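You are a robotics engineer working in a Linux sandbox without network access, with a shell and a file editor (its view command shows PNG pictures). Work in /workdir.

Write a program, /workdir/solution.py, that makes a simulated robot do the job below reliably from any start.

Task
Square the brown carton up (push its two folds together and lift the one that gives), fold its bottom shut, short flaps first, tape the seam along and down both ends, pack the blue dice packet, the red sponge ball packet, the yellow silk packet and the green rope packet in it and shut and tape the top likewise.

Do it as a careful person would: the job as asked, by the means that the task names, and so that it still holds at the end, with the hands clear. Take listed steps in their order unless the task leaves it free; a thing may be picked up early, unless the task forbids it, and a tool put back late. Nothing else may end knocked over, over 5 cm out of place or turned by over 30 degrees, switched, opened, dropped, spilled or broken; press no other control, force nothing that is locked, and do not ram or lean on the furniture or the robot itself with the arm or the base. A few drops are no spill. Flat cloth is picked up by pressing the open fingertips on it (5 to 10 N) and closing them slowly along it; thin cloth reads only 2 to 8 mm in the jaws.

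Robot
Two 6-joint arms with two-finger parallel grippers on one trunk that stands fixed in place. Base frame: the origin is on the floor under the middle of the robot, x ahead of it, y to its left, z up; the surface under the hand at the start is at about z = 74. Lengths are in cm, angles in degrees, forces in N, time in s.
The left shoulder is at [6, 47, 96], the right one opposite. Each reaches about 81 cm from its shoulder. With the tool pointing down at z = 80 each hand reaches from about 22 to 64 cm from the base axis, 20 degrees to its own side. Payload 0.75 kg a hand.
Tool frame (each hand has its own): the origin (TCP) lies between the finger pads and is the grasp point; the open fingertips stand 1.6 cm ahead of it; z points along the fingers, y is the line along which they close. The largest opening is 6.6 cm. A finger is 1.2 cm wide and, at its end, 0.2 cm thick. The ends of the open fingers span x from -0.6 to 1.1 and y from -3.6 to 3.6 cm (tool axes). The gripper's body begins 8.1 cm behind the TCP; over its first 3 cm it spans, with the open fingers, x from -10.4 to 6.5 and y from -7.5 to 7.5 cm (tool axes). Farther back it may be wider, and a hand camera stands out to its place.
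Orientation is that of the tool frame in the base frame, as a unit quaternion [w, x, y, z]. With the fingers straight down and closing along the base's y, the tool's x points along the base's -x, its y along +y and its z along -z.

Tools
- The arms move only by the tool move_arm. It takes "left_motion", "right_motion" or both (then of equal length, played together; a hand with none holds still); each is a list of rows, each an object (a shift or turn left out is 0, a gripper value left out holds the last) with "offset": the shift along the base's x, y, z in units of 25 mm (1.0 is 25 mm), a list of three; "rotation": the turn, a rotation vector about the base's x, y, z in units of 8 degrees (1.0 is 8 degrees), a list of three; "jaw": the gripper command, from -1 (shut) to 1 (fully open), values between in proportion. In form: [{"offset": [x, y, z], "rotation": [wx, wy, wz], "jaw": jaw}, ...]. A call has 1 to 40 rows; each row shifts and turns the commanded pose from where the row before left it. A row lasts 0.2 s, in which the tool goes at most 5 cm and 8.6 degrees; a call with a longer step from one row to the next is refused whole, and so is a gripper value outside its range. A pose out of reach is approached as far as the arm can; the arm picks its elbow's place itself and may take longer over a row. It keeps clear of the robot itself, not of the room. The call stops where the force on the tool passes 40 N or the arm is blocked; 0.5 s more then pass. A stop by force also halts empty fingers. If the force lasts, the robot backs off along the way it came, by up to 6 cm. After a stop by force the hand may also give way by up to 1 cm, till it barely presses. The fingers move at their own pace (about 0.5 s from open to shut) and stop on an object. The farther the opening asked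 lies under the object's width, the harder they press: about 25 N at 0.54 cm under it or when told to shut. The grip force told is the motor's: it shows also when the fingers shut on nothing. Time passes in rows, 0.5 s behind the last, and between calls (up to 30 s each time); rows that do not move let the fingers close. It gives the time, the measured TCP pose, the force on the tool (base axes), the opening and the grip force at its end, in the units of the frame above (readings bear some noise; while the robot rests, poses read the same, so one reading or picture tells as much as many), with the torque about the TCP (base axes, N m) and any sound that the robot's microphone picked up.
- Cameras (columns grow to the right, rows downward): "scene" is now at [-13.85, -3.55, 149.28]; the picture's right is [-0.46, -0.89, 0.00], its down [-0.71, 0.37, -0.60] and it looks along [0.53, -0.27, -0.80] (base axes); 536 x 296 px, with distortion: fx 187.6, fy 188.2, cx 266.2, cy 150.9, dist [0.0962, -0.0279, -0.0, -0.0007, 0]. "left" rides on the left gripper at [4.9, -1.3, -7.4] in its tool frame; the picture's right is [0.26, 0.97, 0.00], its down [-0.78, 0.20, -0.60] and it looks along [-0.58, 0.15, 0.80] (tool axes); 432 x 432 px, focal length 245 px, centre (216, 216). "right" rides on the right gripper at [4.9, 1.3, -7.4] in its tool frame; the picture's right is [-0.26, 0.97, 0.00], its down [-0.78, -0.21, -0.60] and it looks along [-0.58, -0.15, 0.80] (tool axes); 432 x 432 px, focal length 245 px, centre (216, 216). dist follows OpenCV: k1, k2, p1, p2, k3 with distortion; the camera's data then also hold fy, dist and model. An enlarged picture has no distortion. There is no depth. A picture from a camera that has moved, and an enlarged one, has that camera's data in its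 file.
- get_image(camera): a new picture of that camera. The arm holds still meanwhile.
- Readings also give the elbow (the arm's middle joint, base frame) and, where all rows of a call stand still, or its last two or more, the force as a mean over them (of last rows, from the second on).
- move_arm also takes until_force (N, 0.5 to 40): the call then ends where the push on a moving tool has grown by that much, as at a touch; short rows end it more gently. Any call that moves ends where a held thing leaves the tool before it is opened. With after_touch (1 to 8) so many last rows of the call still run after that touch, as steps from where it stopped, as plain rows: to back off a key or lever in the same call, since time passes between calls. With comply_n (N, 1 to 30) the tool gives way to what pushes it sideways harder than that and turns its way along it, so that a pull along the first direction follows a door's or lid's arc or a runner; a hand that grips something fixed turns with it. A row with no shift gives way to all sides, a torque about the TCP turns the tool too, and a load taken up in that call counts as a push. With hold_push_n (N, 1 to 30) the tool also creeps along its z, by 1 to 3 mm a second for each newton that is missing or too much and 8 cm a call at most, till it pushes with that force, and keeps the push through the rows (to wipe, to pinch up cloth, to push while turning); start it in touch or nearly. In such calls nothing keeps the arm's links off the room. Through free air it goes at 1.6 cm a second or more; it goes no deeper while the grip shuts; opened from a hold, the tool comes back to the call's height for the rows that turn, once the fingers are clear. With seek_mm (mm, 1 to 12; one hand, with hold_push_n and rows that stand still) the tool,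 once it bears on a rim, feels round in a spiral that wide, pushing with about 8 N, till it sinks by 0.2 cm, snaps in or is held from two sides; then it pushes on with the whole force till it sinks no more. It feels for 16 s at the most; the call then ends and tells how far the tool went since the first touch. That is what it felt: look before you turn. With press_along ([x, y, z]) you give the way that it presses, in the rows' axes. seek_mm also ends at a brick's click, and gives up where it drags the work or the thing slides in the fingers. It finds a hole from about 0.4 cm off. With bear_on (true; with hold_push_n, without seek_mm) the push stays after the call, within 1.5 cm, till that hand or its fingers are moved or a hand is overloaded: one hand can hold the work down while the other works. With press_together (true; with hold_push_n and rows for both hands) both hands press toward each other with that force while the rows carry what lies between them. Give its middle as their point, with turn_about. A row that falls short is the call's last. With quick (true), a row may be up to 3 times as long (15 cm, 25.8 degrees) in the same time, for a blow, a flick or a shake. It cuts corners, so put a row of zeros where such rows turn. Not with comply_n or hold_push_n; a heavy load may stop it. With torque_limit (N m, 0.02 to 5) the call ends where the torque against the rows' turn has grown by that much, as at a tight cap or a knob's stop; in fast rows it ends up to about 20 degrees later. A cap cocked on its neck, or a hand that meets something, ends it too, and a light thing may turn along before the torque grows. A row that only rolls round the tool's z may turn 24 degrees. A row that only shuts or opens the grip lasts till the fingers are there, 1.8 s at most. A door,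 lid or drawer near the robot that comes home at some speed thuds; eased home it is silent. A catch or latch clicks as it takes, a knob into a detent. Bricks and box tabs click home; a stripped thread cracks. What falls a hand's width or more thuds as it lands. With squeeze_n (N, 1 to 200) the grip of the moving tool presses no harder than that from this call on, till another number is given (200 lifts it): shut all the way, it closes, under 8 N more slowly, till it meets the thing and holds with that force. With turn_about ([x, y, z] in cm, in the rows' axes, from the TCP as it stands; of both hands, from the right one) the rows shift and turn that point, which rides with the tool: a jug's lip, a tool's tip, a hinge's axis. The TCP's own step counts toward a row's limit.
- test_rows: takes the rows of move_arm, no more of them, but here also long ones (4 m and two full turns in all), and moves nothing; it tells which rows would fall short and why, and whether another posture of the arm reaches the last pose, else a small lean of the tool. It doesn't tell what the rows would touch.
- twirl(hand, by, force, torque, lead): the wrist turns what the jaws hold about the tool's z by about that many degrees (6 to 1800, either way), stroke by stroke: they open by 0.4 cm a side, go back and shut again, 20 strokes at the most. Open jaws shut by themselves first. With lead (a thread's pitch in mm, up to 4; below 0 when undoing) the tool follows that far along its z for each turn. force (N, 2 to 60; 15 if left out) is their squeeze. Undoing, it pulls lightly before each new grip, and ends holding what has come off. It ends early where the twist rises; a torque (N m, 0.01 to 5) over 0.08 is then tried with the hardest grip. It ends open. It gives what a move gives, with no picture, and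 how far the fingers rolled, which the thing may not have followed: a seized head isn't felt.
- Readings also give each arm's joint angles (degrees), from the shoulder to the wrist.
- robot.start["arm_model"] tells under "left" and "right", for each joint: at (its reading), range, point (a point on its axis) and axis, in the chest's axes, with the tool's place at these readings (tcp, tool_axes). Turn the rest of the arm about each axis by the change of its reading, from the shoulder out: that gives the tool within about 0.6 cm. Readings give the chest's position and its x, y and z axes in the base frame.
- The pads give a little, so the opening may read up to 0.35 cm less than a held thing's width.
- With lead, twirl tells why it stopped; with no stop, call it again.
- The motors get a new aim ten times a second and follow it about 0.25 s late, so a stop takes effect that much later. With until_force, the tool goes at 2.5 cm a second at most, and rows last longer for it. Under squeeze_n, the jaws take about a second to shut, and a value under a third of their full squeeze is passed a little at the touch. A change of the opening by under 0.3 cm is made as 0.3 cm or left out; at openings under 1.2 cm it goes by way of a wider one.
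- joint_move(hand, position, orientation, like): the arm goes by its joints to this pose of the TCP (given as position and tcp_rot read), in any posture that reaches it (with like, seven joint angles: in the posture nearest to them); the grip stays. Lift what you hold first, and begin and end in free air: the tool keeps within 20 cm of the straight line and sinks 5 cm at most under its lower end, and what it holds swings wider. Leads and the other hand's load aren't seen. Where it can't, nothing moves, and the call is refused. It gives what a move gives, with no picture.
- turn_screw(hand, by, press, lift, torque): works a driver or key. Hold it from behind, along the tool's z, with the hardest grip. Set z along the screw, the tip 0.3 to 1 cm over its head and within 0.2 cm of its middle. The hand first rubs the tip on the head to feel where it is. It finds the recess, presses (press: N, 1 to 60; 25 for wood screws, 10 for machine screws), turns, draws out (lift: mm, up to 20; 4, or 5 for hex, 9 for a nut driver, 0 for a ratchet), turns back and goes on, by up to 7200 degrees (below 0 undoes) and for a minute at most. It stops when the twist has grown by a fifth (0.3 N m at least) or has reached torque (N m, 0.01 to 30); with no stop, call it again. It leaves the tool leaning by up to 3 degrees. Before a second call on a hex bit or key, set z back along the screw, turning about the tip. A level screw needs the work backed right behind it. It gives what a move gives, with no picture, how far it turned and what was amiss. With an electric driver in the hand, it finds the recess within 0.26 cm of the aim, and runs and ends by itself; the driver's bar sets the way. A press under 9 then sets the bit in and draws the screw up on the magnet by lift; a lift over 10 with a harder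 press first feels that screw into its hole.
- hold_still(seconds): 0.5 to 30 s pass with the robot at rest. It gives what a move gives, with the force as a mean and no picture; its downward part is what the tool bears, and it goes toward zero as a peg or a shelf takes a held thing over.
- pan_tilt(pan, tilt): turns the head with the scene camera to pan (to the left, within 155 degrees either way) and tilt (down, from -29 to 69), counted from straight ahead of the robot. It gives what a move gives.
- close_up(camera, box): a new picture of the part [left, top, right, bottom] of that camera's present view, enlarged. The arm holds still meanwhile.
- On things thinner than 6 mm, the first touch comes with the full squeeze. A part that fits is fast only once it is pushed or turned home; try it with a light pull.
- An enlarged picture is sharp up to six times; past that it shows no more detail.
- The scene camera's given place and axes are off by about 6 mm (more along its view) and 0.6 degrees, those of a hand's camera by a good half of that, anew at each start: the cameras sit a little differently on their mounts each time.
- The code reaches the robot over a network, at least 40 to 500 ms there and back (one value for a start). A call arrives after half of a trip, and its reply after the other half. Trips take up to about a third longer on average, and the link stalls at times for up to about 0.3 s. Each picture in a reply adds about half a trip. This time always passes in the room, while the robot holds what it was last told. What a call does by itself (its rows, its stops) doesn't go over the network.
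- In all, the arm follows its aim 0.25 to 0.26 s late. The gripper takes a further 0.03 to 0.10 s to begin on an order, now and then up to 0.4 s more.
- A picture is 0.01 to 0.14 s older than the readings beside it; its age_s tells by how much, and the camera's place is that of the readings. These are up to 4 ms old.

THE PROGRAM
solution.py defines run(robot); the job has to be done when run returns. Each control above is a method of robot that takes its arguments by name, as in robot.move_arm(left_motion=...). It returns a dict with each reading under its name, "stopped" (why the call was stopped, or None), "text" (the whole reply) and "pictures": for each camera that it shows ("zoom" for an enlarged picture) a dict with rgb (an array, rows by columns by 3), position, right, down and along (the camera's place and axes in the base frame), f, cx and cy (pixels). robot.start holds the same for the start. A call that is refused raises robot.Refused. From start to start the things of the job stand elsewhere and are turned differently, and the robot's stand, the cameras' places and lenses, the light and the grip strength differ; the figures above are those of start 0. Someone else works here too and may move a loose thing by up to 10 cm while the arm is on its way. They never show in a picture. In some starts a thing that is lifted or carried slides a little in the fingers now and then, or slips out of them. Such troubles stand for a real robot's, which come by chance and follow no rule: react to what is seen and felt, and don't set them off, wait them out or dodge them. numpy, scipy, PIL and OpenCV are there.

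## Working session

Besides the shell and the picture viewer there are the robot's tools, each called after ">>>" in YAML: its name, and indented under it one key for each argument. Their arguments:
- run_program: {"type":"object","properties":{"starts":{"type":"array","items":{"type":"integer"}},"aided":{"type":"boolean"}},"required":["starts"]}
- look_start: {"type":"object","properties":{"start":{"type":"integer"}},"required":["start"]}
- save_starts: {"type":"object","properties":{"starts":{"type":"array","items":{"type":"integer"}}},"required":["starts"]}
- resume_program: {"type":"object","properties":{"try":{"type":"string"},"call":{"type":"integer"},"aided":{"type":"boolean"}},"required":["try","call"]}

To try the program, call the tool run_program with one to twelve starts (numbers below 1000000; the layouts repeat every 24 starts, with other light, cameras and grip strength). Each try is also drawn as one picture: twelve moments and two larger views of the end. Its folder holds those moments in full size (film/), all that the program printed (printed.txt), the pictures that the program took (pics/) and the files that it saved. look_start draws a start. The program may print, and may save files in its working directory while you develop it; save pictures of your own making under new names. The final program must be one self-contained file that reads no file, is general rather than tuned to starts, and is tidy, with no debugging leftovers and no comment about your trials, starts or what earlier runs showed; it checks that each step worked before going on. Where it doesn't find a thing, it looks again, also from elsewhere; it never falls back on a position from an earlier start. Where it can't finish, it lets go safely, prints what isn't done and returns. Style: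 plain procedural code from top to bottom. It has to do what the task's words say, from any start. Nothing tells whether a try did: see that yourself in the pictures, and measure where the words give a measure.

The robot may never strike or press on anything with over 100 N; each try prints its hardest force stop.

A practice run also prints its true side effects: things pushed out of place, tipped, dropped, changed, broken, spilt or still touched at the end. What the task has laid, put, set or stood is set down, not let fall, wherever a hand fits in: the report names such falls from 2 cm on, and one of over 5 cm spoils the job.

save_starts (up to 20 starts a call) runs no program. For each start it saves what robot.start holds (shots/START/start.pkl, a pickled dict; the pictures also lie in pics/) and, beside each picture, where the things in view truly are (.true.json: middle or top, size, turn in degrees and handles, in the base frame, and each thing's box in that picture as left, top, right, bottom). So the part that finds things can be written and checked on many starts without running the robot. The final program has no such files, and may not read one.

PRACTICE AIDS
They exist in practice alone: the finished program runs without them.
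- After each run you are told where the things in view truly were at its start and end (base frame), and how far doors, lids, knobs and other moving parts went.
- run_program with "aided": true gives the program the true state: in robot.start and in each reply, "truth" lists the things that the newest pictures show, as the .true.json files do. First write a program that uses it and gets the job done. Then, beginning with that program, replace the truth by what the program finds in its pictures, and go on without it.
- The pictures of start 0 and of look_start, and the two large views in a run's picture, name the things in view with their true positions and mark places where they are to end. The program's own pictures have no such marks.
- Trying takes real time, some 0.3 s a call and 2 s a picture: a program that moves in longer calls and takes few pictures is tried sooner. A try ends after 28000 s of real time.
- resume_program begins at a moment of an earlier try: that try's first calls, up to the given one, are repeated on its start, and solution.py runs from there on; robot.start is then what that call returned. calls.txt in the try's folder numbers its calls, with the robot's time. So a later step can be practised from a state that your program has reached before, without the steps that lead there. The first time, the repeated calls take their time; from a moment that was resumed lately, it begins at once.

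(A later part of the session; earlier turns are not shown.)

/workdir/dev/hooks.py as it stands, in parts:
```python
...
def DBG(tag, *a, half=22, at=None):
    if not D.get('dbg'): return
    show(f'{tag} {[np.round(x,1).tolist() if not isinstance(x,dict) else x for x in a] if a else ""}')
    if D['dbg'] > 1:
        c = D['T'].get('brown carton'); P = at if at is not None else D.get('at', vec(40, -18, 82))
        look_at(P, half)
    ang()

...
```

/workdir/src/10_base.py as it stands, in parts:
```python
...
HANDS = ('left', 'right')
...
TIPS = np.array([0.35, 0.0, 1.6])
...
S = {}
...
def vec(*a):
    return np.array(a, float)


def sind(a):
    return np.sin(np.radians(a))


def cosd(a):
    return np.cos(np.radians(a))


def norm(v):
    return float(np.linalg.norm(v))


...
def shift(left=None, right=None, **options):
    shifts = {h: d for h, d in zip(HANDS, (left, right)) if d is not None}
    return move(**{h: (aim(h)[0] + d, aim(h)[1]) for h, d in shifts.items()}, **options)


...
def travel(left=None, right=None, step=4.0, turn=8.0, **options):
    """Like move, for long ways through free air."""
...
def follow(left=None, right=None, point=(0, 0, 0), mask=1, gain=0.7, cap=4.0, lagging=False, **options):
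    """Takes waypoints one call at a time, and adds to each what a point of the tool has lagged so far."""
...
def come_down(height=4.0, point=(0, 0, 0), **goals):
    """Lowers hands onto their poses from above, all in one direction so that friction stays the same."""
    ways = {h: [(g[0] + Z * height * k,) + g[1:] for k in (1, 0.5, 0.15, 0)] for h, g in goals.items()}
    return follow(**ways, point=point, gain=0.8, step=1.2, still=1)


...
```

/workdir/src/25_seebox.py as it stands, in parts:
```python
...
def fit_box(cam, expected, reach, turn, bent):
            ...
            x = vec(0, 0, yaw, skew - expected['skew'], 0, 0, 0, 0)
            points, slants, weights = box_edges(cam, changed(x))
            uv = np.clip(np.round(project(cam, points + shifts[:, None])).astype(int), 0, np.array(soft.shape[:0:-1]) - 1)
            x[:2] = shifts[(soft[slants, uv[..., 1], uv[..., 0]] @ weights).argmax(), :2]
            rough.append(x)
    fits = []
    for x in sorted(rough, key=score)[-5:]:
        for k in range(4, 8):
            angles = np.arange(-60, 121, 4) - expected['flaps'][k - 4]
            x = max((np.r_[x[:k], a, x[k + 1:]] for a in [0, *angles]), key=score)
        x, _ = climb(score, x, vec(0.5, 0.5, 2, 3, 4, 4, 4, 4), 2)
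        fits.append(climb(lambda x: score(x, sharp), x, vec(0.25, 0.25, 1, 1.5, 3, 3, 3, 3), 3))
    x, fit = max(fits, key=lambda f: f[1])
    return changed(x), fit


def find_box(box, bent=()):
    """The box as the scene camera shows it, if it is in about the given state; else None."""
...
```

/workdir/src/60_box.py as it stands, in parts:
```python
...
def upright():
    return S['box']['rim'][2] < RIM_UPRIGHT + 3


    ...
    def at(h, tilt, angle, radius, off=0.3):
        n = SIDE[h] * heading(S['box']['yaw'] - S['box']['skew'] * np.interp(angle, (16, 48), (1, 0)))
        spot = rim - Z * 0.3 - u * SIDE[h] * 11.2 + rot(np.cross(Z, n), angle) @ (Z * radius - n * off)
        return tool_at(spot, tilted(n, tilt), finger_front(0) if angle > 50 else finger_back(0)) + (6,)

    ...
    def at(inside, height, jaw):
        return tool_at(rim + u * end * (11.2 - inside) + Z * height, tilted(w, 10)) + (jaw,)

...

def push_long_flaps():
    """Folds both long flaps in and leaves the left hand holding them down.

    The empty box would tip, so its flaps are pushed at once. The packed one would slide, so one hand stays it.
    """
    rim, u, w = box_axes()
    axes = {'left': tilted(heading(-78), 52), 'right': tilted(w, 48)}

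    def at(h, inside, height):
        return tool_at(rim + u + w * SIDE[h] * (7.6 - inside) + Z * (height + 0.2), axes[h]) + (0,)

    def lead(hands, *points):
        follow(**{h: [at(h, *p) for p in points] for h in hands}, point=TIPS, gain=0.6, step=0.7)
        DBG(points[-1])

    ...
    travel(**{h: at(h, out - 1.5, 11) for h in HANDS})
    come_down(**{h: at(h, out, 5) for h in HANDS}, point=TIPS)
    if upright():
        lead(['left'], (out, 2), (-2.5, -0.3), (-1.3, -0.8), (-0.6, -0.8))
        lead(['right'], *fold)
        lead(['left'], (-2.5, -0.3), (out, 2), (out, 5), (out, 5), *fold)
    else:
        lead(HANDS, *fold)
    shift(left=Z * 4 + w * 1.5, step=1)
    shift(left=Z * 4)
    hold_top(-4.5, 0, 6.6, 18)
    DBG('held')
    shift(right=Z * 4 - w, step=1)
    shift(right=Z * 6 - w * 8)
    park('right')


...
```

```bash
cd /workdir && for d in runs/1[0-3]*; do awk -v d=$d '/box \[/{a=b; b=$0} /#### ck tape2? /{print substr(d,6), $4, "|", a, "|", b}' $d/log.txt 2>/dev/null; done | sed 's/box \[[^]]*\]//g; s/skew [^ ]*//g' | cut -c1-230 | tail -32; cat src/70_tape.py
```

```text
102_start0 tape | [208]  -9 fit 1.06 err [-0.   0.2] 0  [91 87 -3 -1] [93 93 -1 -1] | [241]  -10 fit 0.49 err [0.1 0.1] 0  [90 90 90 91] [93 91 90 90]
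102_start21 tape | [226]  -7 fit 1.06 err [0.4 0.2] 0  [94 91 -3 -1] [95 95 -3 -1] | [259]  -8 fit 0.49 err [0.2 0.1] -1  [90 90 90 89] [95 99 90 91]
102_start4 tape | [292]  -5 fit 1.08 err [0.7 0.7] 2  [93 92  0 -3] [96 97  0 -1] | [325]  -7 fit 0.55 err [0.5 0.5] 1  [90 90 90 90] [103 103  91  91]
102_start4 tape2 | [1001]  -10 fit 1.02 err [0.3 0.7] 0  [ 85  76 -30 -25] [ 89  81 -30 -23] | [1037]  -14 fit 0.56 err [0.6 0.4] 0  [90 90 90 90] [91 91 90 90]
102_start7 tape | [263]  -10 fit 0.90 err [-0.3  0.2] 0  [91 89 -2  0] [90 93 -2 -1] | [296]  -9 fit 0.37 err [-0.7  0.2] 1  [90 90 90 91] [90 93 87 89]
115_start4 tape | [278]  -8 fit 1.11 err [0.6 0.4] -1  [95 92 -1 -1] [96 97 -1 -1] | [311]  -11 fit 0.51 err [0.4 0.2] -1  [90 90 90 90] [109 100  90  91]
115_start7 tape | [294]  -8 fit 0.93 err [-0.4  0.2] 1  [96 89 -2  1] [93 91 -1 -1] | [327]  -8 fit 0.35 err [-0.3  0.1] 1  [90 90 92 90] [90 92 89 90]
117_start4 tape2 | [1101]  6 fit 0.77 err [0.4 0.7] 1  [85 83 49  4] [85 83 49  4] | [1135]  8 fit 0.40 err [0.3 0.7] 1  [90 90 90 92] [90 99 90  2]
123_start7 tape2 | [1059]  -1 fit 0.75 err [-0.4  0.4] 1  [87 78 40 -9] [87 78 40 -7] | [1094]  -4 fit 0.45 err [-0.7  0.1] 0  [90 90 95 91] [90 90 83 90]
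124_start7 tape2 |  | [1074]  -14 fit 0.34 err [-0.5  0.2] 1  [90 90 90 88] [90 90 86 90]
125_start0 tape | [272]  -10 fit 0.47 err [ 0.1 -0. ] -1  [90 90 87 91] [ 97 103  89  91] | [273]  -10 fit 0.43 err [ 0. -0.] -1  [90 90 85 92] [ 97 103  89  91]
125_start0 tape2 | [961]  -12 fit 0.44 err [-0.   0.1] -0  [90 90 91 90] [90 90 89 90] | [962]  -12 fit 0.42 err [0.  0.1] -0  [90 89 58 90] [90 90 89 90]
125_start1 tape | [261]  -6 fit 0.60 err [-0.4  0. ] 0  [90 90 87 91] [90 96 89 91] | [262]  -6 fit 0.56 err [-0.4  0. ] 0  [90 90 86 91] [90 96 89 91]
125_start3 tape | [230]  -10 fit 0.53 err [-0.  -0.2] 0  [90 90 87 90] [95 99 89 91] | [231]  -10 fit 0.49 err [-0.  -0.2] 0  [90 90 85 85] [95 99 89 91]
125_start3 tape2 | [836]  8 fit 0.30 err [-1.2  7.5] -0  [88 89 58 92] [ 89  86 -98  53] | [837]  9 fit 0.36 err [-0.9  5.1] 1  [89 87 25 16] [ 89  86 -98  53]
133_start0 tape |  | 
133_start1 tape |  | 
133_start12 tape |  | 
133_start14 tape |  | 
133_start16 tape |  | 
133_start17 tape |  | 
133_start6 tape |  | 
133_start8 tape |  | 


# ---------------------------------------------------------------- taping

# For a strip that starts at the far end (1) or the near one (-1): where the pads take the handle in the gun's axes,
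# the hand's roll on it, and how far the lifted gun then swivels about the pads. For the far end the handle comes to
# bear on the hand; for the near one it has to swing clear of it, or the wrist could not get there.
GUN_GRIPS = {1: (vec(-4.8, -1.8, -1.1), 180, 48), -1: (vec(-10.4, -1.8, -0.5), 0, 82)}
PADS = vec(0.3, 0, 1.2)

# Tries at a strip: how far to the left of the seam, how far down the end, and the torque that presses the roller on.
STRIPS = ((-0.4, 5.6, 1.0), (0.3, 6.0, 1.25), (-1.1, 5.2, 1.0), (-0.4, 6.5, 1.25))


class Dropped(Trouble):
    """The tape gun has left the jaws."""


def gun_in_hand(swivel, slide=0.0, depth=0.0, twist=0.0):
    """The roller's middle and the gun's axes in the right tool's frame."""
    spot, roll, _ = S['hold']
    G = rot(Z, roll - 180) @ rot(vec(0, 1, 0), -swivel) @ rot(Z, twist) @ np.diag([1.0, -1.0, -1.0])
    return PADS + G @ (GUN_ROLLER - spot - vec(slide, 0, depth)), G


def measure_gun():
    """Finds how the gun sits in the jaws, from its red handle and its orange tape."""
    p, R = pose('right')
    cam = look_at(p + R @ S['grip'][0] * 0.3, 17)
    maps = colours(cam['rgb'])
    clear = 1 - maps['robot']
    red, orange = (2 * maps['red'] - 1) * clear, (2 * np.maximum(maps['orange'], maps['red']) - 1) * clear
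    area = (cam['f'] / norm(p - cam['place'])) ** 2
    loose = vec(20, 1, 1, 1.2)

    def score(x):
        roller, G = gun_in_hand(*x)
        handle, *tape = (p + (roller + (solid - GUN_ROLLER) @ G.T) @ R.T for solid in (GUN_HANDLE, GUN_ROLL, GUN_TAPE))
        fit = (silhouette(cam, [handle]) * red).sum() + (silhouette(cam, tape) * orange).sum()
        return fit / area - 0.5 * norm((x - S['seat']) / loose) ** 2

    first = max((S['seat'] + vec(a, 0, 0, 0) for a in range(-25, 26, 2)), key=score)
    S['seat'], best = climb(score, first, vec(2, 0.7, 0.5, 1.5))
    S['grip'] = gun_in_hand(*S['seat'])
    return best


def hanging(lined_up):
    """The right hand's pose with the gun hanging low over the table, turned for its strip or as it is laid down."""
    spot, roll, swivel = S['hold']
    p = vec(49, S['box']['rim'][1] - 37, TABLE + 3.7 + (15.35 - spot[0]) * sind(swivel) + 2.5 * cosd(swivel))
    return p, tilted(heading(bearing(p - shoulder('right'))), 0, -85 if lined_up else roll - 20)


def gun_grip(place, yaw):
    spot, roll, _ = S['hold']
    return tool_at(place + rot(Z, yaw) @ spot, tilted(heading(yaw), 5, roll), PADS)


def holds_gun():
    return 1.4 < gap('right') < 3.3


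def mind_gun():
    if not holds_gun():
        raise Dropped('the tape gun slipped out of the jaws')


def carry_gun(goal, step=2, turn=5):
    mind_gun()
    travel(right=goal, step=step, turn=turn)
    mind_gun()


def lift_gun():
    """Lets the gun swivel down in the jaws as it is lifted."""
    S['busy'].add('right')
    S['seat'] = vec(S['hold'][2], 0, 0, 0)
    S['grip'] = gun_in_hand(*S['seat'])
    shift(right=Z * 8, step=1, still=3)
    shift(right=Z * (hanging(False)[0] - aim('right')[0])[2], step=2, still=3)
    carry_gun(hanging(False))


def let_gun_go():
    jaws('right', 5.6)
    relax('right')
    shift(right=Z * 12, step=2)
    park('right')
    S['busy'].discard('right')


def put_gun_back():
    """Sets the gun's head down first and draws the handle down after it."""
    place, yaw = S['gun rest']
    p, R = gun_grip(place, yaw)
    length = 15.35 - S['hold'][0][0] - S['seat'][1]
    way = [(p + heading(yaw) * length * max(0, 1 - 1.25 * cosd(a)) + Z * (length * sind(a) + 2.2 * cosd(a) - 1.7), R)
           for a in np.linspace(min(90, S['seat'][0] + 10), 9, 8)]
    carry_gun(hanging(False), 4, 8)
    carry_gun(raised(way[0], 2))
    move(right=way + [(p + Z * 1.5, R)], step=1, still=2)
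    mind_gun()
    move(right=(p, R), step=0.3, until_force=12)
    DBG('laid', at=p)
    let_gun_go()


def pick_gun_up(place, yaw, face):
    """Takes a fallen gun by the end of its handle, so that it hangs straight and can be laid down either way up."""
    spot = GUN_GRIPS[-1][0]

    def grip(roll, lean, tilt):
        return tool_at(place + rot(Z, yaw) @ (spot * vec(1, cosd(face), 1)),
                       rot(heading(yaw), lean) @ tilted(heading(yaw), tilt, roll), PADS)

    def cost(option):
        faults = [strain('right', *grip(*option)), 1 - room_by_box(*grip(*option), BOX_HALF, 0.5)]
        return np.maximum(faults, 0).sum() + 0.02 * abs(option[1]) + 0.01 * abs(option[2])

    option = min(((roll, lean, tilt) for roll in (0, 180) for lean in range(-32, 33, 8) for tilt in range(-20, 21, 10)), key=cost)
    DBG('fallen', option)
    p, R = grip(*option)
    travel(right=[(level(p - R[:, 2] * 18, 102), R, 5.3), (p - R[:, 2] * 10, R)], still=2)
    place, yaw = gun_near(place, yaw, face)
    p, R = grip(*option)
    follow(right=[(p - R[:, 2] * k, R) for k in (8, 5, 2.5, 1, 0)], gain=0.8, step=1.2, still=1)
    jaws('right', 0, 6)
    DBG('gripped', at=p)
    mind_gun()
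    S['hold'] = spot, (option[0] + face) % 360, 90
    shift(right=Z * 1.5 - R[:, 2] * FLAT * 8, step=1)
    lift_gun()


def tip_gun(place, yaw, face):
    """Tips a gun that stands on edge onto its plate, or the other way where the box leaves no room for that."""
    roll = level(place + heading(yaw) * 3, TABLE + 8.5)
    d = heading(yaw + face)
    if clearance([roll + d * 10], S['box']['rim'], S['box']['yaw'], BOX_HALF) < 0:
        d = -d
    R = tilted(heading(bearing(roll - shoulder('right'))), 10)
    travel(right=tool_at(roll - d * 6 + Z * 13, R) + (0,))
    follow(right=[tool_at(roll - d * 6 + Z * z, R) for z in (6, 0)], step=1.5)
    shift(right=d * 9, step=0.6, still=3)
    park('right')


def tidy_gun():
    """Sees to it that the gun lies hub up at its resting place."""
    for _ in range(6):
        place, yaw, face = insist('the tape gun', find_gun)
        if face == 0 and norm(place - S['gun rest'][0]) < 5 and abs(wrap(yaw - S['gun rest'][1])) < 18:
            return place, yaw
        if abs(face) == 90:
            tip_gun(place, yaw, face)
            continue
        try:
            pick_gun_up(place, yaw, face)
            put_gun_back()
        except Dropped:
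            let_gun_go()
    raise Trouble('I cannot lay the fallen tape gun back')


def take_gun():
    for _ in range(4):
        place, yaw = tidy_gun()
        S['hold'] = GUN_GRIPS[S['end']]
        grip = gun_grip(place, yaw)
        travel(right=raised(grip, 14) + (5.3,))
        follow(right=[raised(grip, z) for z in (11, 9)], step=1.2, still=1)
        come_down(5, right=gun_grip(*gun_near(place, yaw, 0)))
        jaws('right', 0, 6)
        DBG('gripped', at=grip[0])
        if holds_gun() and gun_lies_at(place, yaw):
            return lift_gun()
        let_gun_go()
    raise Trouble('I cannot take the tape gun')


def roller():
    p, R = pose('right')
    return p + R @ S['grip'][0]


def roller_at(place, lean, cant=0.0):
    """The right hand's pose for a place of the roller.

    That is counted from the middle of the rim: toward the end where the strip starts, to the left and up.
    The handle leans the way that the strip runs, and cants to the right. Pressing on a wall cocks it in
    the jaws, which the hand makes up for there.
    """
    rim, u, w = box_axes()
    out, (roller, G) = u * S['end'], S['grip']
    gun = rot(u, cant) @ rot(-w * S['end'], lean) @ np.column_stack([-Z, out, -w * S['end']])
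    gun = gun @ rot(vec(1, 0, 0), 5 if place[2] < 0.5 else 0)
    return tool_at(rim + np.column_stack([out, w, Z]) @ place, gun @ G.T, roller)


def roll_along(way, lean, cant=0.0, push=0.0, **options):
    """Leads the roller through some places, with the hand's lag made up for.

    The push aims beyond the wall. In that direction the soft wrist is left to give way, which presses the roller on
    and also swivels the gun a little to the right.
    """
    _, u, w = box_axes()
    for place in way:
        mind_gun()
        p, R = roller_at(vec(*place) + vec(-push, 0.2 * max(push, 0), 0), lean, cant)
        goal = p + R @ S['grip'][0]
        move(right=tool_at(goal + S['lag'], turned(S['twist']) @ R, S['grip'][0]), step=0.6, turn=2.5, **options)
        miss, askew = goal - roller(), rotvec(R @ pose('right')[1].T)
        if push:
            miss = u * (u @ (p - pose('right')[0])) + w * (w @ miss) / 2 + Z * miss[2]
            askew -= w * (w @ askew)
        S['lag'] = np.clip(S['lag'] + 0.6 * miss * (FLAT if 'hold_push_n' in options else 1), -4, 4)
        S['twist'] = np.clip(S['twist'] + 0.6 * askew, -12, 12)
        DBG_ROLL(vec(*place), lean, push)


def roll_up_end(aside, depth, torque):
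    """Starts a strip well down an end of the box and rolls it up to the rim. Gives the lean, cant and push there."""
    lean = 3 if upright() else -1 if S['end'] > 0 else -3
    height = S['end'] - 1

    def load():
        return -S['end'] * box_axes()[2] @ S['reply']['right_torque']

    S.update(lag=np.zeros(3), twist=np.zeros(3))
    carry_gun(hanging(True), 4, 8)
    carry_gun(roller_at(vec(15.5, -18, height + 2), lean, 8))
    measure_gun()
    cant = next((k for k in range(10) if stretch('right', *roller_at(vec(12.6, 0, -1), lean, k)) < 58
                 and inverse('right', *roller_at(vec(12.6, 0, -1), lean, k))[4] < 119), 10)
    DBG('cant', cant)
    move(right=roller_at(vec(15.5, aside, height), lean, cant + 3), step=2, still=2)
    roll_along([(15.5, aside, height)] * 2, lean, cant + 2)
    measure_gun()
    roll_along([(14.8, aside, z) for z in (height - 1, -3.5, 1 - depth, -depth)], lean, cant)
    for push in np.arange(-1, 5.7, 0.6):
        roll_along([(12.6, aside, -depth)], lean, cant, push, still=2)
        if load() > torque - 0.15:
            break
    for z in np.linspace(-depth, -0.7, 7)[1:]:
        roll_along([(12.6, aside, z)], lean, cant, push, still=2)
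        push = np.clip(push + np.clip(torque - load(), -0.4, 0.4), 0.3, 6)
    return lean, cant, push


def roll_along_seam(aside, lean, cant, push):
    """Goes on from the far end over the rim and along the seam. The left hand makes way for it halfway."""
    press = {'hold_push_n': 6, 'press_along': [0, 0, -1]}
    roll_along([(12.6, aside, 0)], lean + 3, cant, push / 2)
    S['lag'] *= vec(0.5, 0.5, 1)
    roll_along([(12.4, aside, 1.5)], 7, cant)
    roll_along([(11.6, aside, 3)], 11, cant / 2)
    roll_along([(10.8, aside, 4)], 15)
    measure_gun()

    # The roller may slip off while it presses the tape on the rim, so it is set down once more behind that.
    roll_along([(10.6, aside, z) for z in (3.3, 2.3)], 15)
    roll_along([(10.6, aside, 1.6)], 15, still=9, **press)
    roll_along([(10.6, aside, 5), (9, aside, 4.5), (9, aside, 3.3), (9, aside, 2.3)], 15)
    roll_along([(9, aside, 1.6)], 15, still=9, **press)
    roll_along([(x, aside, 1.6) for x in (8, 6.8, 5.2)], 15, **press)
    S['box']['strip'] = True
    let_up('left')
    hold_top(0, 5.5, 0, 10)
    measure_gun()
    top = roller()[2]
    for x in (3.2, 1.3, -0.6, -2.5, -4.4, -6.3, -8.2, -9.4, -10.3):
        roll_along([(x, aside, 1.6)], 15, **press)
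        if roller()[2] < top - 0.6:
            break


def lay_strip(end, seam, aside, depth, torque):
    """Tapes one end of the box, and the seam after it if asked. Taking the gun aside snaps the tape off."""
    S['end'] = end
    if 'left' not in S['busy']:
        hold_top(*((-4.5, 0, 6.6, 18) if end > 0 else (2, 2.5, 6.6, 17)))
    see_box()
    _, u, w = box_axes()
    try:
        take_gun()
        lean, cant, push = roll_up_end(aside, depth, torque)
        if seam:
            roll_along_seam(aside, lean, cant, push)
            shift(right=Z * 10, step=1)
        else:
            shift(right=u * end * (push + 3) - Z * 0.5, step=1)
        shift(right=-w * 18, step=1.5)
        carry_gun(hanging(True))
        reset_aim('right')
        put_gun_back()
    except Dropped:
        let_gun_go()
        tidy_gun()
    if S['box']['strip']:
        leave_top()
        see_box()


def shows_tape(cam, first, last, plain):
    """Whether a picture shows tape from one point of the box to another, going by the card on both sides."""
    maps, w = colours(cam['rgb']), box_axes()[2]
    line = np.linspace(first, last, int(norm(last - first) * 3))
    left, *lane, right = (sample(maps['r'] - maps['b'], project(cam, line + w * k)) for k in (4.8, 1, -1, -4.8))
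    log('   taped', np.round(100 * (np.mean(lane, 0) - np.minimum(left, right))).astype(int)[::max(1, len(line) // 14)])
    return (np.mean(lane, 0) - np.minimum(left, right)).min() > plain


def is_taped(end, seam):
    """Looks at the seam or at an end. On the upright box the tape there has to meet the bottom's."""
    rim, u, w = box_axes()
    tail = [rim + u * end * 11.4 - Z * depth for depth in (1, 6 if upright() else 4.7)]
    if seam:
        return shows_tape(look_at(rim - u * 3, 14), rim + u * 10.2 + Z * 0.2, rim - u * 10.2 + Z * 0.2, 0.3)
    if end < 0:
        return shows_tape(look_at(rim - u * 3, 14), *tail, 0.3)
    R = pointing(w * cosd(35) - Z * sind(35), u)
    travel(right=[(rim + u * 15.5 - w * k + Z * z, R) for k, z in ((15, 12), (7, 2))], still=2)
    cam = hand_view('right')
    shift(right=Z * 10 - w * 8)
    park('right')
    return shows_tape(cam, *tail, 0.11)


def tape_seam():
    """Tapes the flaps that the left hand holds down.

    The jaws can only press the roller on an end with the gun hanging, so each end gets a strip that starts there.
    """
    for end, seam in ((1, True), (1, False), (-1, False)):
        tries = list(STRIPS)
        while 'left' in S['busy'] or not is_taped(end, seam):
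            if not tries:
                raise Trouble('the tape does not stick all the way')
            lay_strip(end, seam, *tries.pop(0))
    S['box']['taped'] = True
```

```bash
cd /workdir && python3 - <<'E'
import re
p='src/60_box.py'; s=open(p).read()
a=s.index("    def lead(hands, *points):"); b=s.index("    shift(left=Z * 4 + w * 1.5, step=1)")
s=s[:a]+'''    def lead(**ways):
        follow(**{h: [at(h, *p) for p in points] for h, points in ways.items()}, point=TIPS, gain=0.6, step=0.7)
        DBG([w[-1] for w in ways.values()])

    flare = dict(zip(HANDS, np.maximum(0, -S['box']['flaps'][2:])))
    out = {h: -2.5 - 7.4 * sind(flare[h]) for h in HANDS}
    under = {h: [(out[h], min(2, 7.4 * cosd(flare[h]) - 2.7))] * 2 for h in HANDS}
    rise = [(-4.4, 1.4), (-3.8, 2.4), (-3.1, 3.3), (-2.2, 4), (-1.1, 4.6)]
    fold = [(0, 5), (0.8, 5), (1.6, 5), (2.4, 4.9), (3.1, 4.5), (3.7, 3.8), (4.2, 3), (4.5, 2), (4.5, 1), (4.5, 0.2), (4.5, -0.3)]
    travel(**{h: at(h, out[h] - 1.5, 11) for h in HANDS})
    come_down(**{h: at(h, out[h], 5) for h in HANDS}, point=TIPS)
    if upright() or max(flare.values()) > 20:
        lead(left=under['left'] + [(-4.4, 0.5), (-2.5, -0.3), (-1.3, -0.8), (-0.6, -0.8)],
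             right=under['right'] + [(-5.4, 1.2)] + rise[:3])
        lead(right=rise[3:] + fold)
        lead(left=[(-2.5, -0.3), (-3.8, 0.8)] + rise[1:] + fold)
    else:
        lead(**{h: [(-1, 5)] + fold for h in HANDS})
'''+s[b:]
s=s.replace('''        push_long_flaps()
        shut, ajar = find_box(S['box']), find_box(dict(S['box'], flaps=vec(90, 90, 50, 50)), (2, 3))
        box = ajar if not shut or ajar and ajar['fit'] > shut['fit'] + 0.05 else shut
        if box and min(box['flaps'][2:]) > 80:
''','''        push_long_flaps()
        shut, ajar = find_box(S['box']), find_box(dict(S['box'], flaps=vec(90, 90, 50, 50)), (2, 3))
        box = ajar if not shut or ajar and ajar['fit'] > shut['fit'] + 0.05 else shut
        if box and min(box['flaps'][2:]) > 80 and norm(box['rim'] - S['box']['rim']) < 3.5:
''')
open(p,'w').write(s)
p='src/25_seebox.py'; s=open(p).read()
s=s.replace("angles = np.arange(-60, 121, 4) - expected['flaps'][k - 4]","angles = np.arange(-100 if k - 4 in bent else -60, 121, 4) - expected['flaps'][k - 4]")
open(p,'w').write(s)
E
./go.sh tape2 "dict(long2=3)"; python3 dev/sm.py 125 | head -40; ls runs | tail -20
```

```text
built
== 125_start0 square:68 stand:118 short:133 long:239 tape:273 flip:525 pack:578 short2:815 long2:903 tape2:962
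   short: {'box': 4}
   tuck [235] STOP row 5 (right hand): the held thing left the tool; the commanded pose is now the call move
   tape (1,F)F
   tape [510] STOP row 9 (right hand): the held thing left the tool; the commanded pose is now the call move
   tape: {'box': 6, 'wall': 3}
   pack [651] MOVED red sponge ball packet [38.9 9.1 76.5] [34.1, 7.0, 76.5] hand 9 ['pick', 'travel', 'move', 'call']
   pack [652] MOVED red sponge ball packet [34.1 7. 76.5] [32.7, 6.3, 76.5] hand 12 ['g', 'packet_near', 'hand_view', 'call']
   pack [652] left sees red NOT FOUND
   pack [653] MOVED red sponge ball packet [32.7 6.3 76.5] [31.6, 5.9, 76.5] hand 27 ['park', 'shift', 'move', 'call']
   pack [736] right sees yellow [33.8 -15.5 75.2] 113 err [1.8 -3.6] -2
   pack: {'sees': 19}
   tape2 [965] gun NOT FOUND
   tape2 [968] TROUBLE I cannot find the tape gun
== 125_start1 square:87 stand:138 short:153 long:228 tape:262
   tuck [224] STOP row 6 (right hand): the held thing left the tool; the commanded pose is now the call move
   tape [350] STOP row 36 (right hand): the held thing left the tool; the commanded pose is now th call move
   tape [382] gun NOT FOUND
   tape [385] TROUBLE I cannot find the tape gun
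== 125_start2 square:87
   square [120] push_folds 18 None
   square [175] STOP row 3 (right hand): the arm was blocked; the commanded pose is now the measured call move
   square [395] TROUBLE the carton stays flat
   square: {'flat': 13, 'push_folds': 6, 'box': 2}
== 125_start3 square:68 stand:107 short:122 long:197 tape:231 flip:408 pack:461 short2:682 long2:770 tape2:837
   tuck [182] STOP row 7 (right hand): the held thing left the tool; the commanded pose is now the call move
   tuck2 [766] MOVED blue dice packet [46.4 -20.3 76.1] [47.4, -20.5, 76.1] hand 15 ['tuck_short_flaps', 'tuck', 'move', 'call']
   tuck2 [766] MOVED red sponge ball packet [36.4 -11.8 76.6] [37.5, -12.0, 76.6] hand 6 ['tuck_short_flaps', 'tuck', 'move', 'call']
   tuck2 [766] MOVED yellow silk packet [46.4 -13.5 75.9] [47.4, -13.7, 75.9] hand 13 ['tuck_short_flaps', 'tuck', 'move', 'call']
   tuck2 [766] MOVED green rope packet [35.7 -18.5 76.4] [36.7, -18.7, 76.4] hand 7 ['tuck_short_flaps', 'tuck', 'move', 'call']
   long2 [834] box [39.2 -20.6 84.3] 8 fit 0.31 err [-1.3 7.1] -0 skew 1/-1 [90 90 89 92] [89 86 -98 53]
   long2 [835] box [39.2 -20.6 84.3] 8 fit 0.33 err [-1.3 7.1] -0 skew 1/-1 [90 90 89 92] [89 86 -98 53]
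   long2 [836] box [39.3 -20.2 84.3] 8 fit 0.30 err [-1.2 7.5] -0 skew 1/-1 [88 89 58 92] [89 86 -98 53]
   long2 [837] box [39.6 -22.6 84.3] 9 fit 0.36 err [-0.9 5.1] 1 skew 0/-1 [89 87 25 16] [89 86 -98 53]
   long2: {'box': 4}
   tape2 (1,T)F
   tape2 [1239] TROUBLE the tape does not stick all the way
   tape2: {'box': 11, 'gun': 4, 'wall': 4}
130_start10
130_start11
130_start2
130_start3
130_start5
130_start9
131_start9
132_start1
133_start0
133_start1
133_start12
133_start14
133_start16
133_start17
133_start6
133_start8
134_start1
135_start1
136_start1
137_start3
```

>>> resume_program:
  try: "137_start3"
  call: 770
  aided: true

```text
start 3: the program ran to its end; ended at 1387 s after 113 calls; force stops 0; side effects: post carton back top is still touched; post carton front top is still touched; picture: runs/138_start3/film.png
truly, at the start (base frame, cm): blue dice packet middle [56.9, 20.3, 76.0], turned 105.0 degrees; brown carton inside top [38.8, -12.0, 81.8], turned -89.0 degrees; red sponge ball packet middle [51.8, 13.5, 76.5], turned 100.0 degrees; yellow silk packet middle [44.3, 17.0, 75.8], turned 104.0 degrees; green rope packet middle [39.1, 11.8, 76.3], turned 99.0 degrees; brown carton front bottom flap middle [34.3, -12.0, 74.2], turned to 0.0 degrees (shut 90.0, open 0.0); brown carton back bottom flap middle [34.5, -27.0, 75.1], turned to 0.0 degrees (shut 90.0, open 0.0); brown carton left bottom flap middle [34.7, -8.5, 74.8], turned to 0.0 degrees (shut 90.0, open 0.0); brown carton back wall middle [43.4, -26.9, 75.1], turned to 178.0 degrees (shut 90.0, open 0.0); brown carton left wall middle [43.2, -8.4, 74.8], turned to 2.0 degrees (shut 90.0, open 0.0); brown carton front top flap middle [52.1, -11.8, 74.2],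 turned to 0.0 degrees (shut 90.0, open 0.0); brown carton back top flap middle [52.3, -26.8, 75.1], turned to 0.0 degrees (shut 90.0, open 0.0); brown carton left top flap middle [51.7, -8.3, 74.8], turned to 0.0 degrees (shut 90.0, open 0.0); red tape gun middle [51.4, -48.3, 76.9], turned 29.0 degrees; stock tray middle [48.2, 15.8, 74.6], turned 102.0 degrees; carton leaflet middle [80.4, -12.4, 87.3], turned -91.0 degrees
truly, at the end (base frame, cm): brown carton middle [41.5, -22.2, 79.2], turned 171.0 degrees; brown carton right top flap middle [35.2, -13.4, 83.9], turned to 90.3 degrees (shut 90.0, open 0.0); brown carton front top flap middle [42.1, -18.4, 84.3], turned to 90.3 degrees (shut 90.0, open 0.0); brown carton back top flap middle [42.9, -10.7, 84.4], turned to 88.8 degrees (shut 90.0, open 0.0); brown carton right wall middle [31.4, -12.9, 79.2], turned to 88.6 degrees (shut 90.0, open 0.0); brown carton back wall middle [43.5, -7.0, 79.2], turned to 91.4 degrees (shut 90.0, open 0.0); brown carton left bottom flap middle [49.8, -15.8, 74.5], turned to 89.7 degrees (shut 90.0, open 0.0); stock tray middle [48.2, 15.8, 74.6], turned 102.0 degrees; red tape gun middle [51.6, -47.9, 76.9], turned 28.0 degrees; carton leaflet middle [80.4, -12.4, 87.3], turned -91.0 degrees
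truly, parts that move: brown carton front bottom flap turns from 90 (shut) to 0 (open) degrees: 0 at the start, 0 to 89.9 on the way, 89.8 at the end; brown carton back bottom flap turns from 90 (shut) to 0 (open) degrees: 0 at the start, 0 to 89.9 on the way, 89.9 at the end; brown carton left bottom flap turns from 90 (shut) to 0 (open) degrees: 0 at the start, 0 to 89.7 on the way, 89.7 at the end; brown carton back wall turns from 90 (shut) to 0 (open) degrees: 178 at the start, 90.9 to 178 on the way, 91.4 at the end; brown carton left wall turns from 90 (shut) to 0 (open) degrees: 2 at the start, 2 to 89.1 on the way, 88.6 at the end; brown carton front top flap turns from 90 (shut) to 0 (open) degrees: 0 at the start, -19.5 to 90.4 on the way, 90.3 at the end; brown carton back top flap turns from 90 (shut) to 0 (open) degrees: 0 at the start, -50.7 to 90.3 on the way, 88.8 at the end; brown carton left top flap turns from 90 (shut) to 0 (open) degrees: 0 at the start, 0 to 90.3 on the way, 90.3 at the end
```

```bash
cd /workdir && sed 's/ btf/ btf/; s/ [lr]bf=[0-9]*//g; s/ [fb]bf=[0-9]*//g; s/ [lr]w=[0-9]*//g' runs/138_start3/log.txt | grep -v "^\[[0-9]*\]      A" | cut -c1-150 | tail -48
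```

```text
[794]  r[ 42.3 -24.4  89.3] F[-1 -5 -6] btf=-25 ltf=89 rtf=81 [42.1, -23.8, 79.3] 173.0 90
[796]  r[ 42.4 -23.4  89.7] F[-5 -4 -4] btf=-25 ftf=13 ltf=89 rtf=81 [42.1, -23.8, 79.3] 173.0 90
[798]  r[ 42.5 -22.7  90. ] F[-9 -6  2] btf=-25 ftf=18 ltf=89 rtf=81 [42.1, -23.8, 79.3] 173.0 90
[800]  r[ 43.  -22.2  89.7] F[-10  -8   5] btf=-25 ftf=24 ltf=89 rtf=81 [42.1, -23.8, 79.3] 173.0 90
[802]  r[ 43.3 -21.3  89.4] F[-7 -8  6] btf=-24 ftf=31 ltf=89 rtf=83 [42.4, -23.6, 79.3] 173.0 90
[804]  r[ 43.4 -20.5  88.8] F[-2 -6  7] btf=-25 ftf=40 ltf=89 rtf=84 [42.4, -23.6, 79.3] 173.0 90
[806]  r[ 43.5 -19.9  88.1] F[ 6 -3 10] btf=-25 ftf=50 ltf=89 rtf=86 [42.4, -23.7, 79.2] 173.0 90
[808]  r[ 43.2 -19.3  87. ] F[ 6 -1 11] btf=-25 ftf=66 ltf=89 rtf=88 [42.4, -23.7, 79.2] 173.0 90
[810]  r[ 42.8 -19.2  85.6] F[6 0 9] btf=-25 ftf=83 ltf=89 rtf=89 [42.2, -23.8, 79.2] 173.0 90
[812]  r[ 42.6 -19.1  85. ] F[ 0  0 14] btf=-25 ftf=90 ltf=90 rtf=90 [42.1, -23.9, 79.2] 173.0 90
[814]  r[ 42.8 -19.2  84.9] F[-6 -1 22] btf=-25 ftf=90 ltf=90 rtf=90 [42.1, -23.9, 79.2] 173.0 90
[814] [(4.5, -0.3)]  t=1337.3 | l p[45.3 -7.4 84.8] e[ 0.5  0.8 -1.2] a1.2 F[-4.3  7.3  3.2] g0.0 | r p[ 42.6 -20.1  86.2] e[0.4 0.6 1.6] a1.9 F[-6.3 
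[817]  l[45.  -6.3 81.5] F[ 12 -12  -8] btf=-40 ftf=90 ltf=90 rtf=90 [42.1, -23.9, 79.2] 173.0 90
[819]  l[45.6 -5.4 84.2] F[  9 -10  -8] btf=-40 ftf=90 ltf=90 rtf=90 [42.1, -23.9, 79.2] 173.0 90
[821]  l[45.5 -5.2 86.1] F[ 3 -3 -8] btf=-39 ftf=90 ltf=90 rtf=90 [42.1, -23.9, 79.2] 173.0 90
[823]  l[45.9 -5.8 87.3] F[  1  -1 -10] btf=-32 ftf=90 ltf=90 rtf=90 [42.1, -23.9, 79.2] 173.0 90
[825]  l[45.9 -6.6 88.7] F[-1  4 -5] btf=-22 ftf=90 ltf=90 rtf=90 [42.1, -23.9, 79.2] 173.0 90
[827]  l[45.7 -8.  90.3] F[-8 10 -1] btf=-4 ftf=90 ltf=90 rtf=90 [42.1, -23.9, 79.2] 173.0 90
[829]  l[45.  -9.2 90.4] F[-9 14  2] btf=7 ftf=90 ltf=90 rtf=90 [42.1, -23.9, 79.2] 173.0 90
[831]  l[ 44.9 -10.1  89.9] F[-9 13  2] btf=16 ftf=90 ltf=90 rtf=90 [42.1, -23.9, 79.2] 173.0 90
[833]  l[ 44.7 -10.8  89.8] F[-10  14   2] btf=23 ftf=90 ltf=90 rtf=90 [42.1, -23.9, 79.2] 173.0 90
[835]  l[ 44.7 -11.5  89.5] F[-8 14  4] btf=29 ftf=90 ltf=90 rtf=90 [42.1, -23.9, 79.2] 173.0 90
[837]  l[ 44.6 -12.2  89. ] F[-11  16   3] btf=38 ftf=90 ltf=90 rtf=90 [42.1, -23.9, 79.2] 173.0 90
[839]  l[ 44.5 -12.8  88.6] F[-9 14  4] btf=46 ftf=90 ltf=90 rtf=90 [42.1, -23.9, 79.2] 173.0 90
[841]  l[ 44.5 -13.2  88.1] F[-7 14  6] btf=54 ftf=90 ltf=90 rtf=90 [42.1, -23.9, 79.2] 173.0 90
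[843]  l[ 44.4 -13.8  87.1] F[-5 11  9] btf=66 ftf=90 ltf=90 rtf=90 [42.1, -23.9, 79.2] 173.0 90
[845]  l[ 44.3 -14.   86.4] F[ 5 -2  8] btf=75 ftf=90 ltf=90 rtf=90 [42.1, -23.8, 79.2] 173.0 90
[847]  l[ 42.6 -14.8  85. ] F[ 4 -5  9] btf=90 ftf=90 ltf=90 rtf=90 [42.1, -23.8, 79.2] 173.0 90
[849]  l[ 43.8 -14.2  85. ] F[-3  3 11] btf=90 ftf=90 ltf=90 rtf=90 [42.1, -23.8, 79.2] 173.0 90
[849] [(4.5, -0.3)]  t=1357.0 | l p[ 43.5 -13.1  86.3] e[ 0.3 -0.2  1.3] a1.6 F[-2.6  2.9 11.1] g0.0 | r p[ 42.7 -20.1  86.2] e[0.5 0.6 1.6] a1.9 F[-2
[852]  l[ 43.7 -12.4  86.1] F[ 10 -13  -2] btf=73 ftf=90 ltf=90 rtf=90 [42.1, -23.8, 79.2] 173.0 90
[854]  l[ 43.7 -11.9  88.3] F[ 2 -2 -7] btf=45 ftf=90 ltf=90 rtf=90 [42.1, -23.8, 79.2] 173.0 90
[857]  l[ 38.4 -15.6  90.7] F[ 4 -6  2] btf=45 ftf=90 ltf=90 rtf=90 [42.1, -23.9, 79.2] 173.0 90
[859]  l[ 38.3 -15.7  90.6] F[-4  9  2] btf=45 ftf=90 ltf=90 rtf=90 [42.1, -23.9, 79.2] 173.0 90
[861]  l[ 38.3 -16.   90. ] F[-5 10  3] btf=46 ftf=90 ltf=90 rtf=90 [42.1, -23.9, 79.2] 173.0 90
[863]  l[ 38.2 -16.4  89.6] F[ 0 -3  7] btf=51 ftf=90 ltf=90 rtf=90 [42.1, -23.9, 79.2] 173.0 90
[865]  l[ 38.1 -16.6  89.2] F[  4 -10   8] btf=54 ftf=90 ltf=90 rtf=90 [42.1, -23.8, 79.2] 173.0 90
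[867]  l[ 38.  -16.9  88.6] F[  5 -16  10] btf=59 ftf=90 ltf=90 rtf=90 [42.1, -23.8, 79.2] 173.0 90
[869]  l[ 37.4 -16.3  85.4] F[  3 -12   7] btf=86 ftf=90 ltf=90 rtf=90 [41.5, -22.2, 79.2] 171.0 90
[871]  l[ 37.4 -16.3  85. ] F[-4  0 10] btf=89 ftf=90 ltf=90 rtf=90 [41.5, -22.2, 79.2] 171.0 90
[873]  l[ 38.3 -16.6  85. ] F[-7  8 20] btf=89 ftf=90 ltf=90 rtf=90 [41.5, -22.2, 79.2] 171.0 90
[873] held  t=1376.0 | l p[ 37.8 -15.6  86.2] e[-0.9 -1.4  0.8] a3.5 F[-7.1  8.1 19.7] g6.55 | r p[ 42.7 -20.1  86.2] e[0.5 0.6 1.6] a2.1 F[-1.6  0.6 
[876]  r[ 41.9 -20.6  86.1] F[ 7  3 -8] btf=89 ftf=90 ltf=90 rtf=90 [41.5, -22.2, 79.2] 171.0 90
[878]  r[ 40.9 -28.4  92.6] F[11  2 -4] btf=89 ftf=90 ltf=90 rtf=90 [41.5, -22.2, 79.2] 171.0 90
[880]  r[ 40.6 -28.4 101.1] F[ 0  0 -7] btf=89 ftf=90 ltf=90 rtf=90 [41.5, -22.2, 79.2] 171.0 90
[882] box [ 42.4 -14.8  84.3] -9 fit 0.47 err [-0.1 -0.2] -0 skew -2/-2 [90 90 88 88] [90 90 89 90]
[883] box [ 42.4 -14.8  84.3] -9 fit 0.44 err [-0.1 -0.2] -0 skew -2/-2 [90 90 85 88] [90 90 89 90]
[883] #### ck tape2 t=1384.2
```

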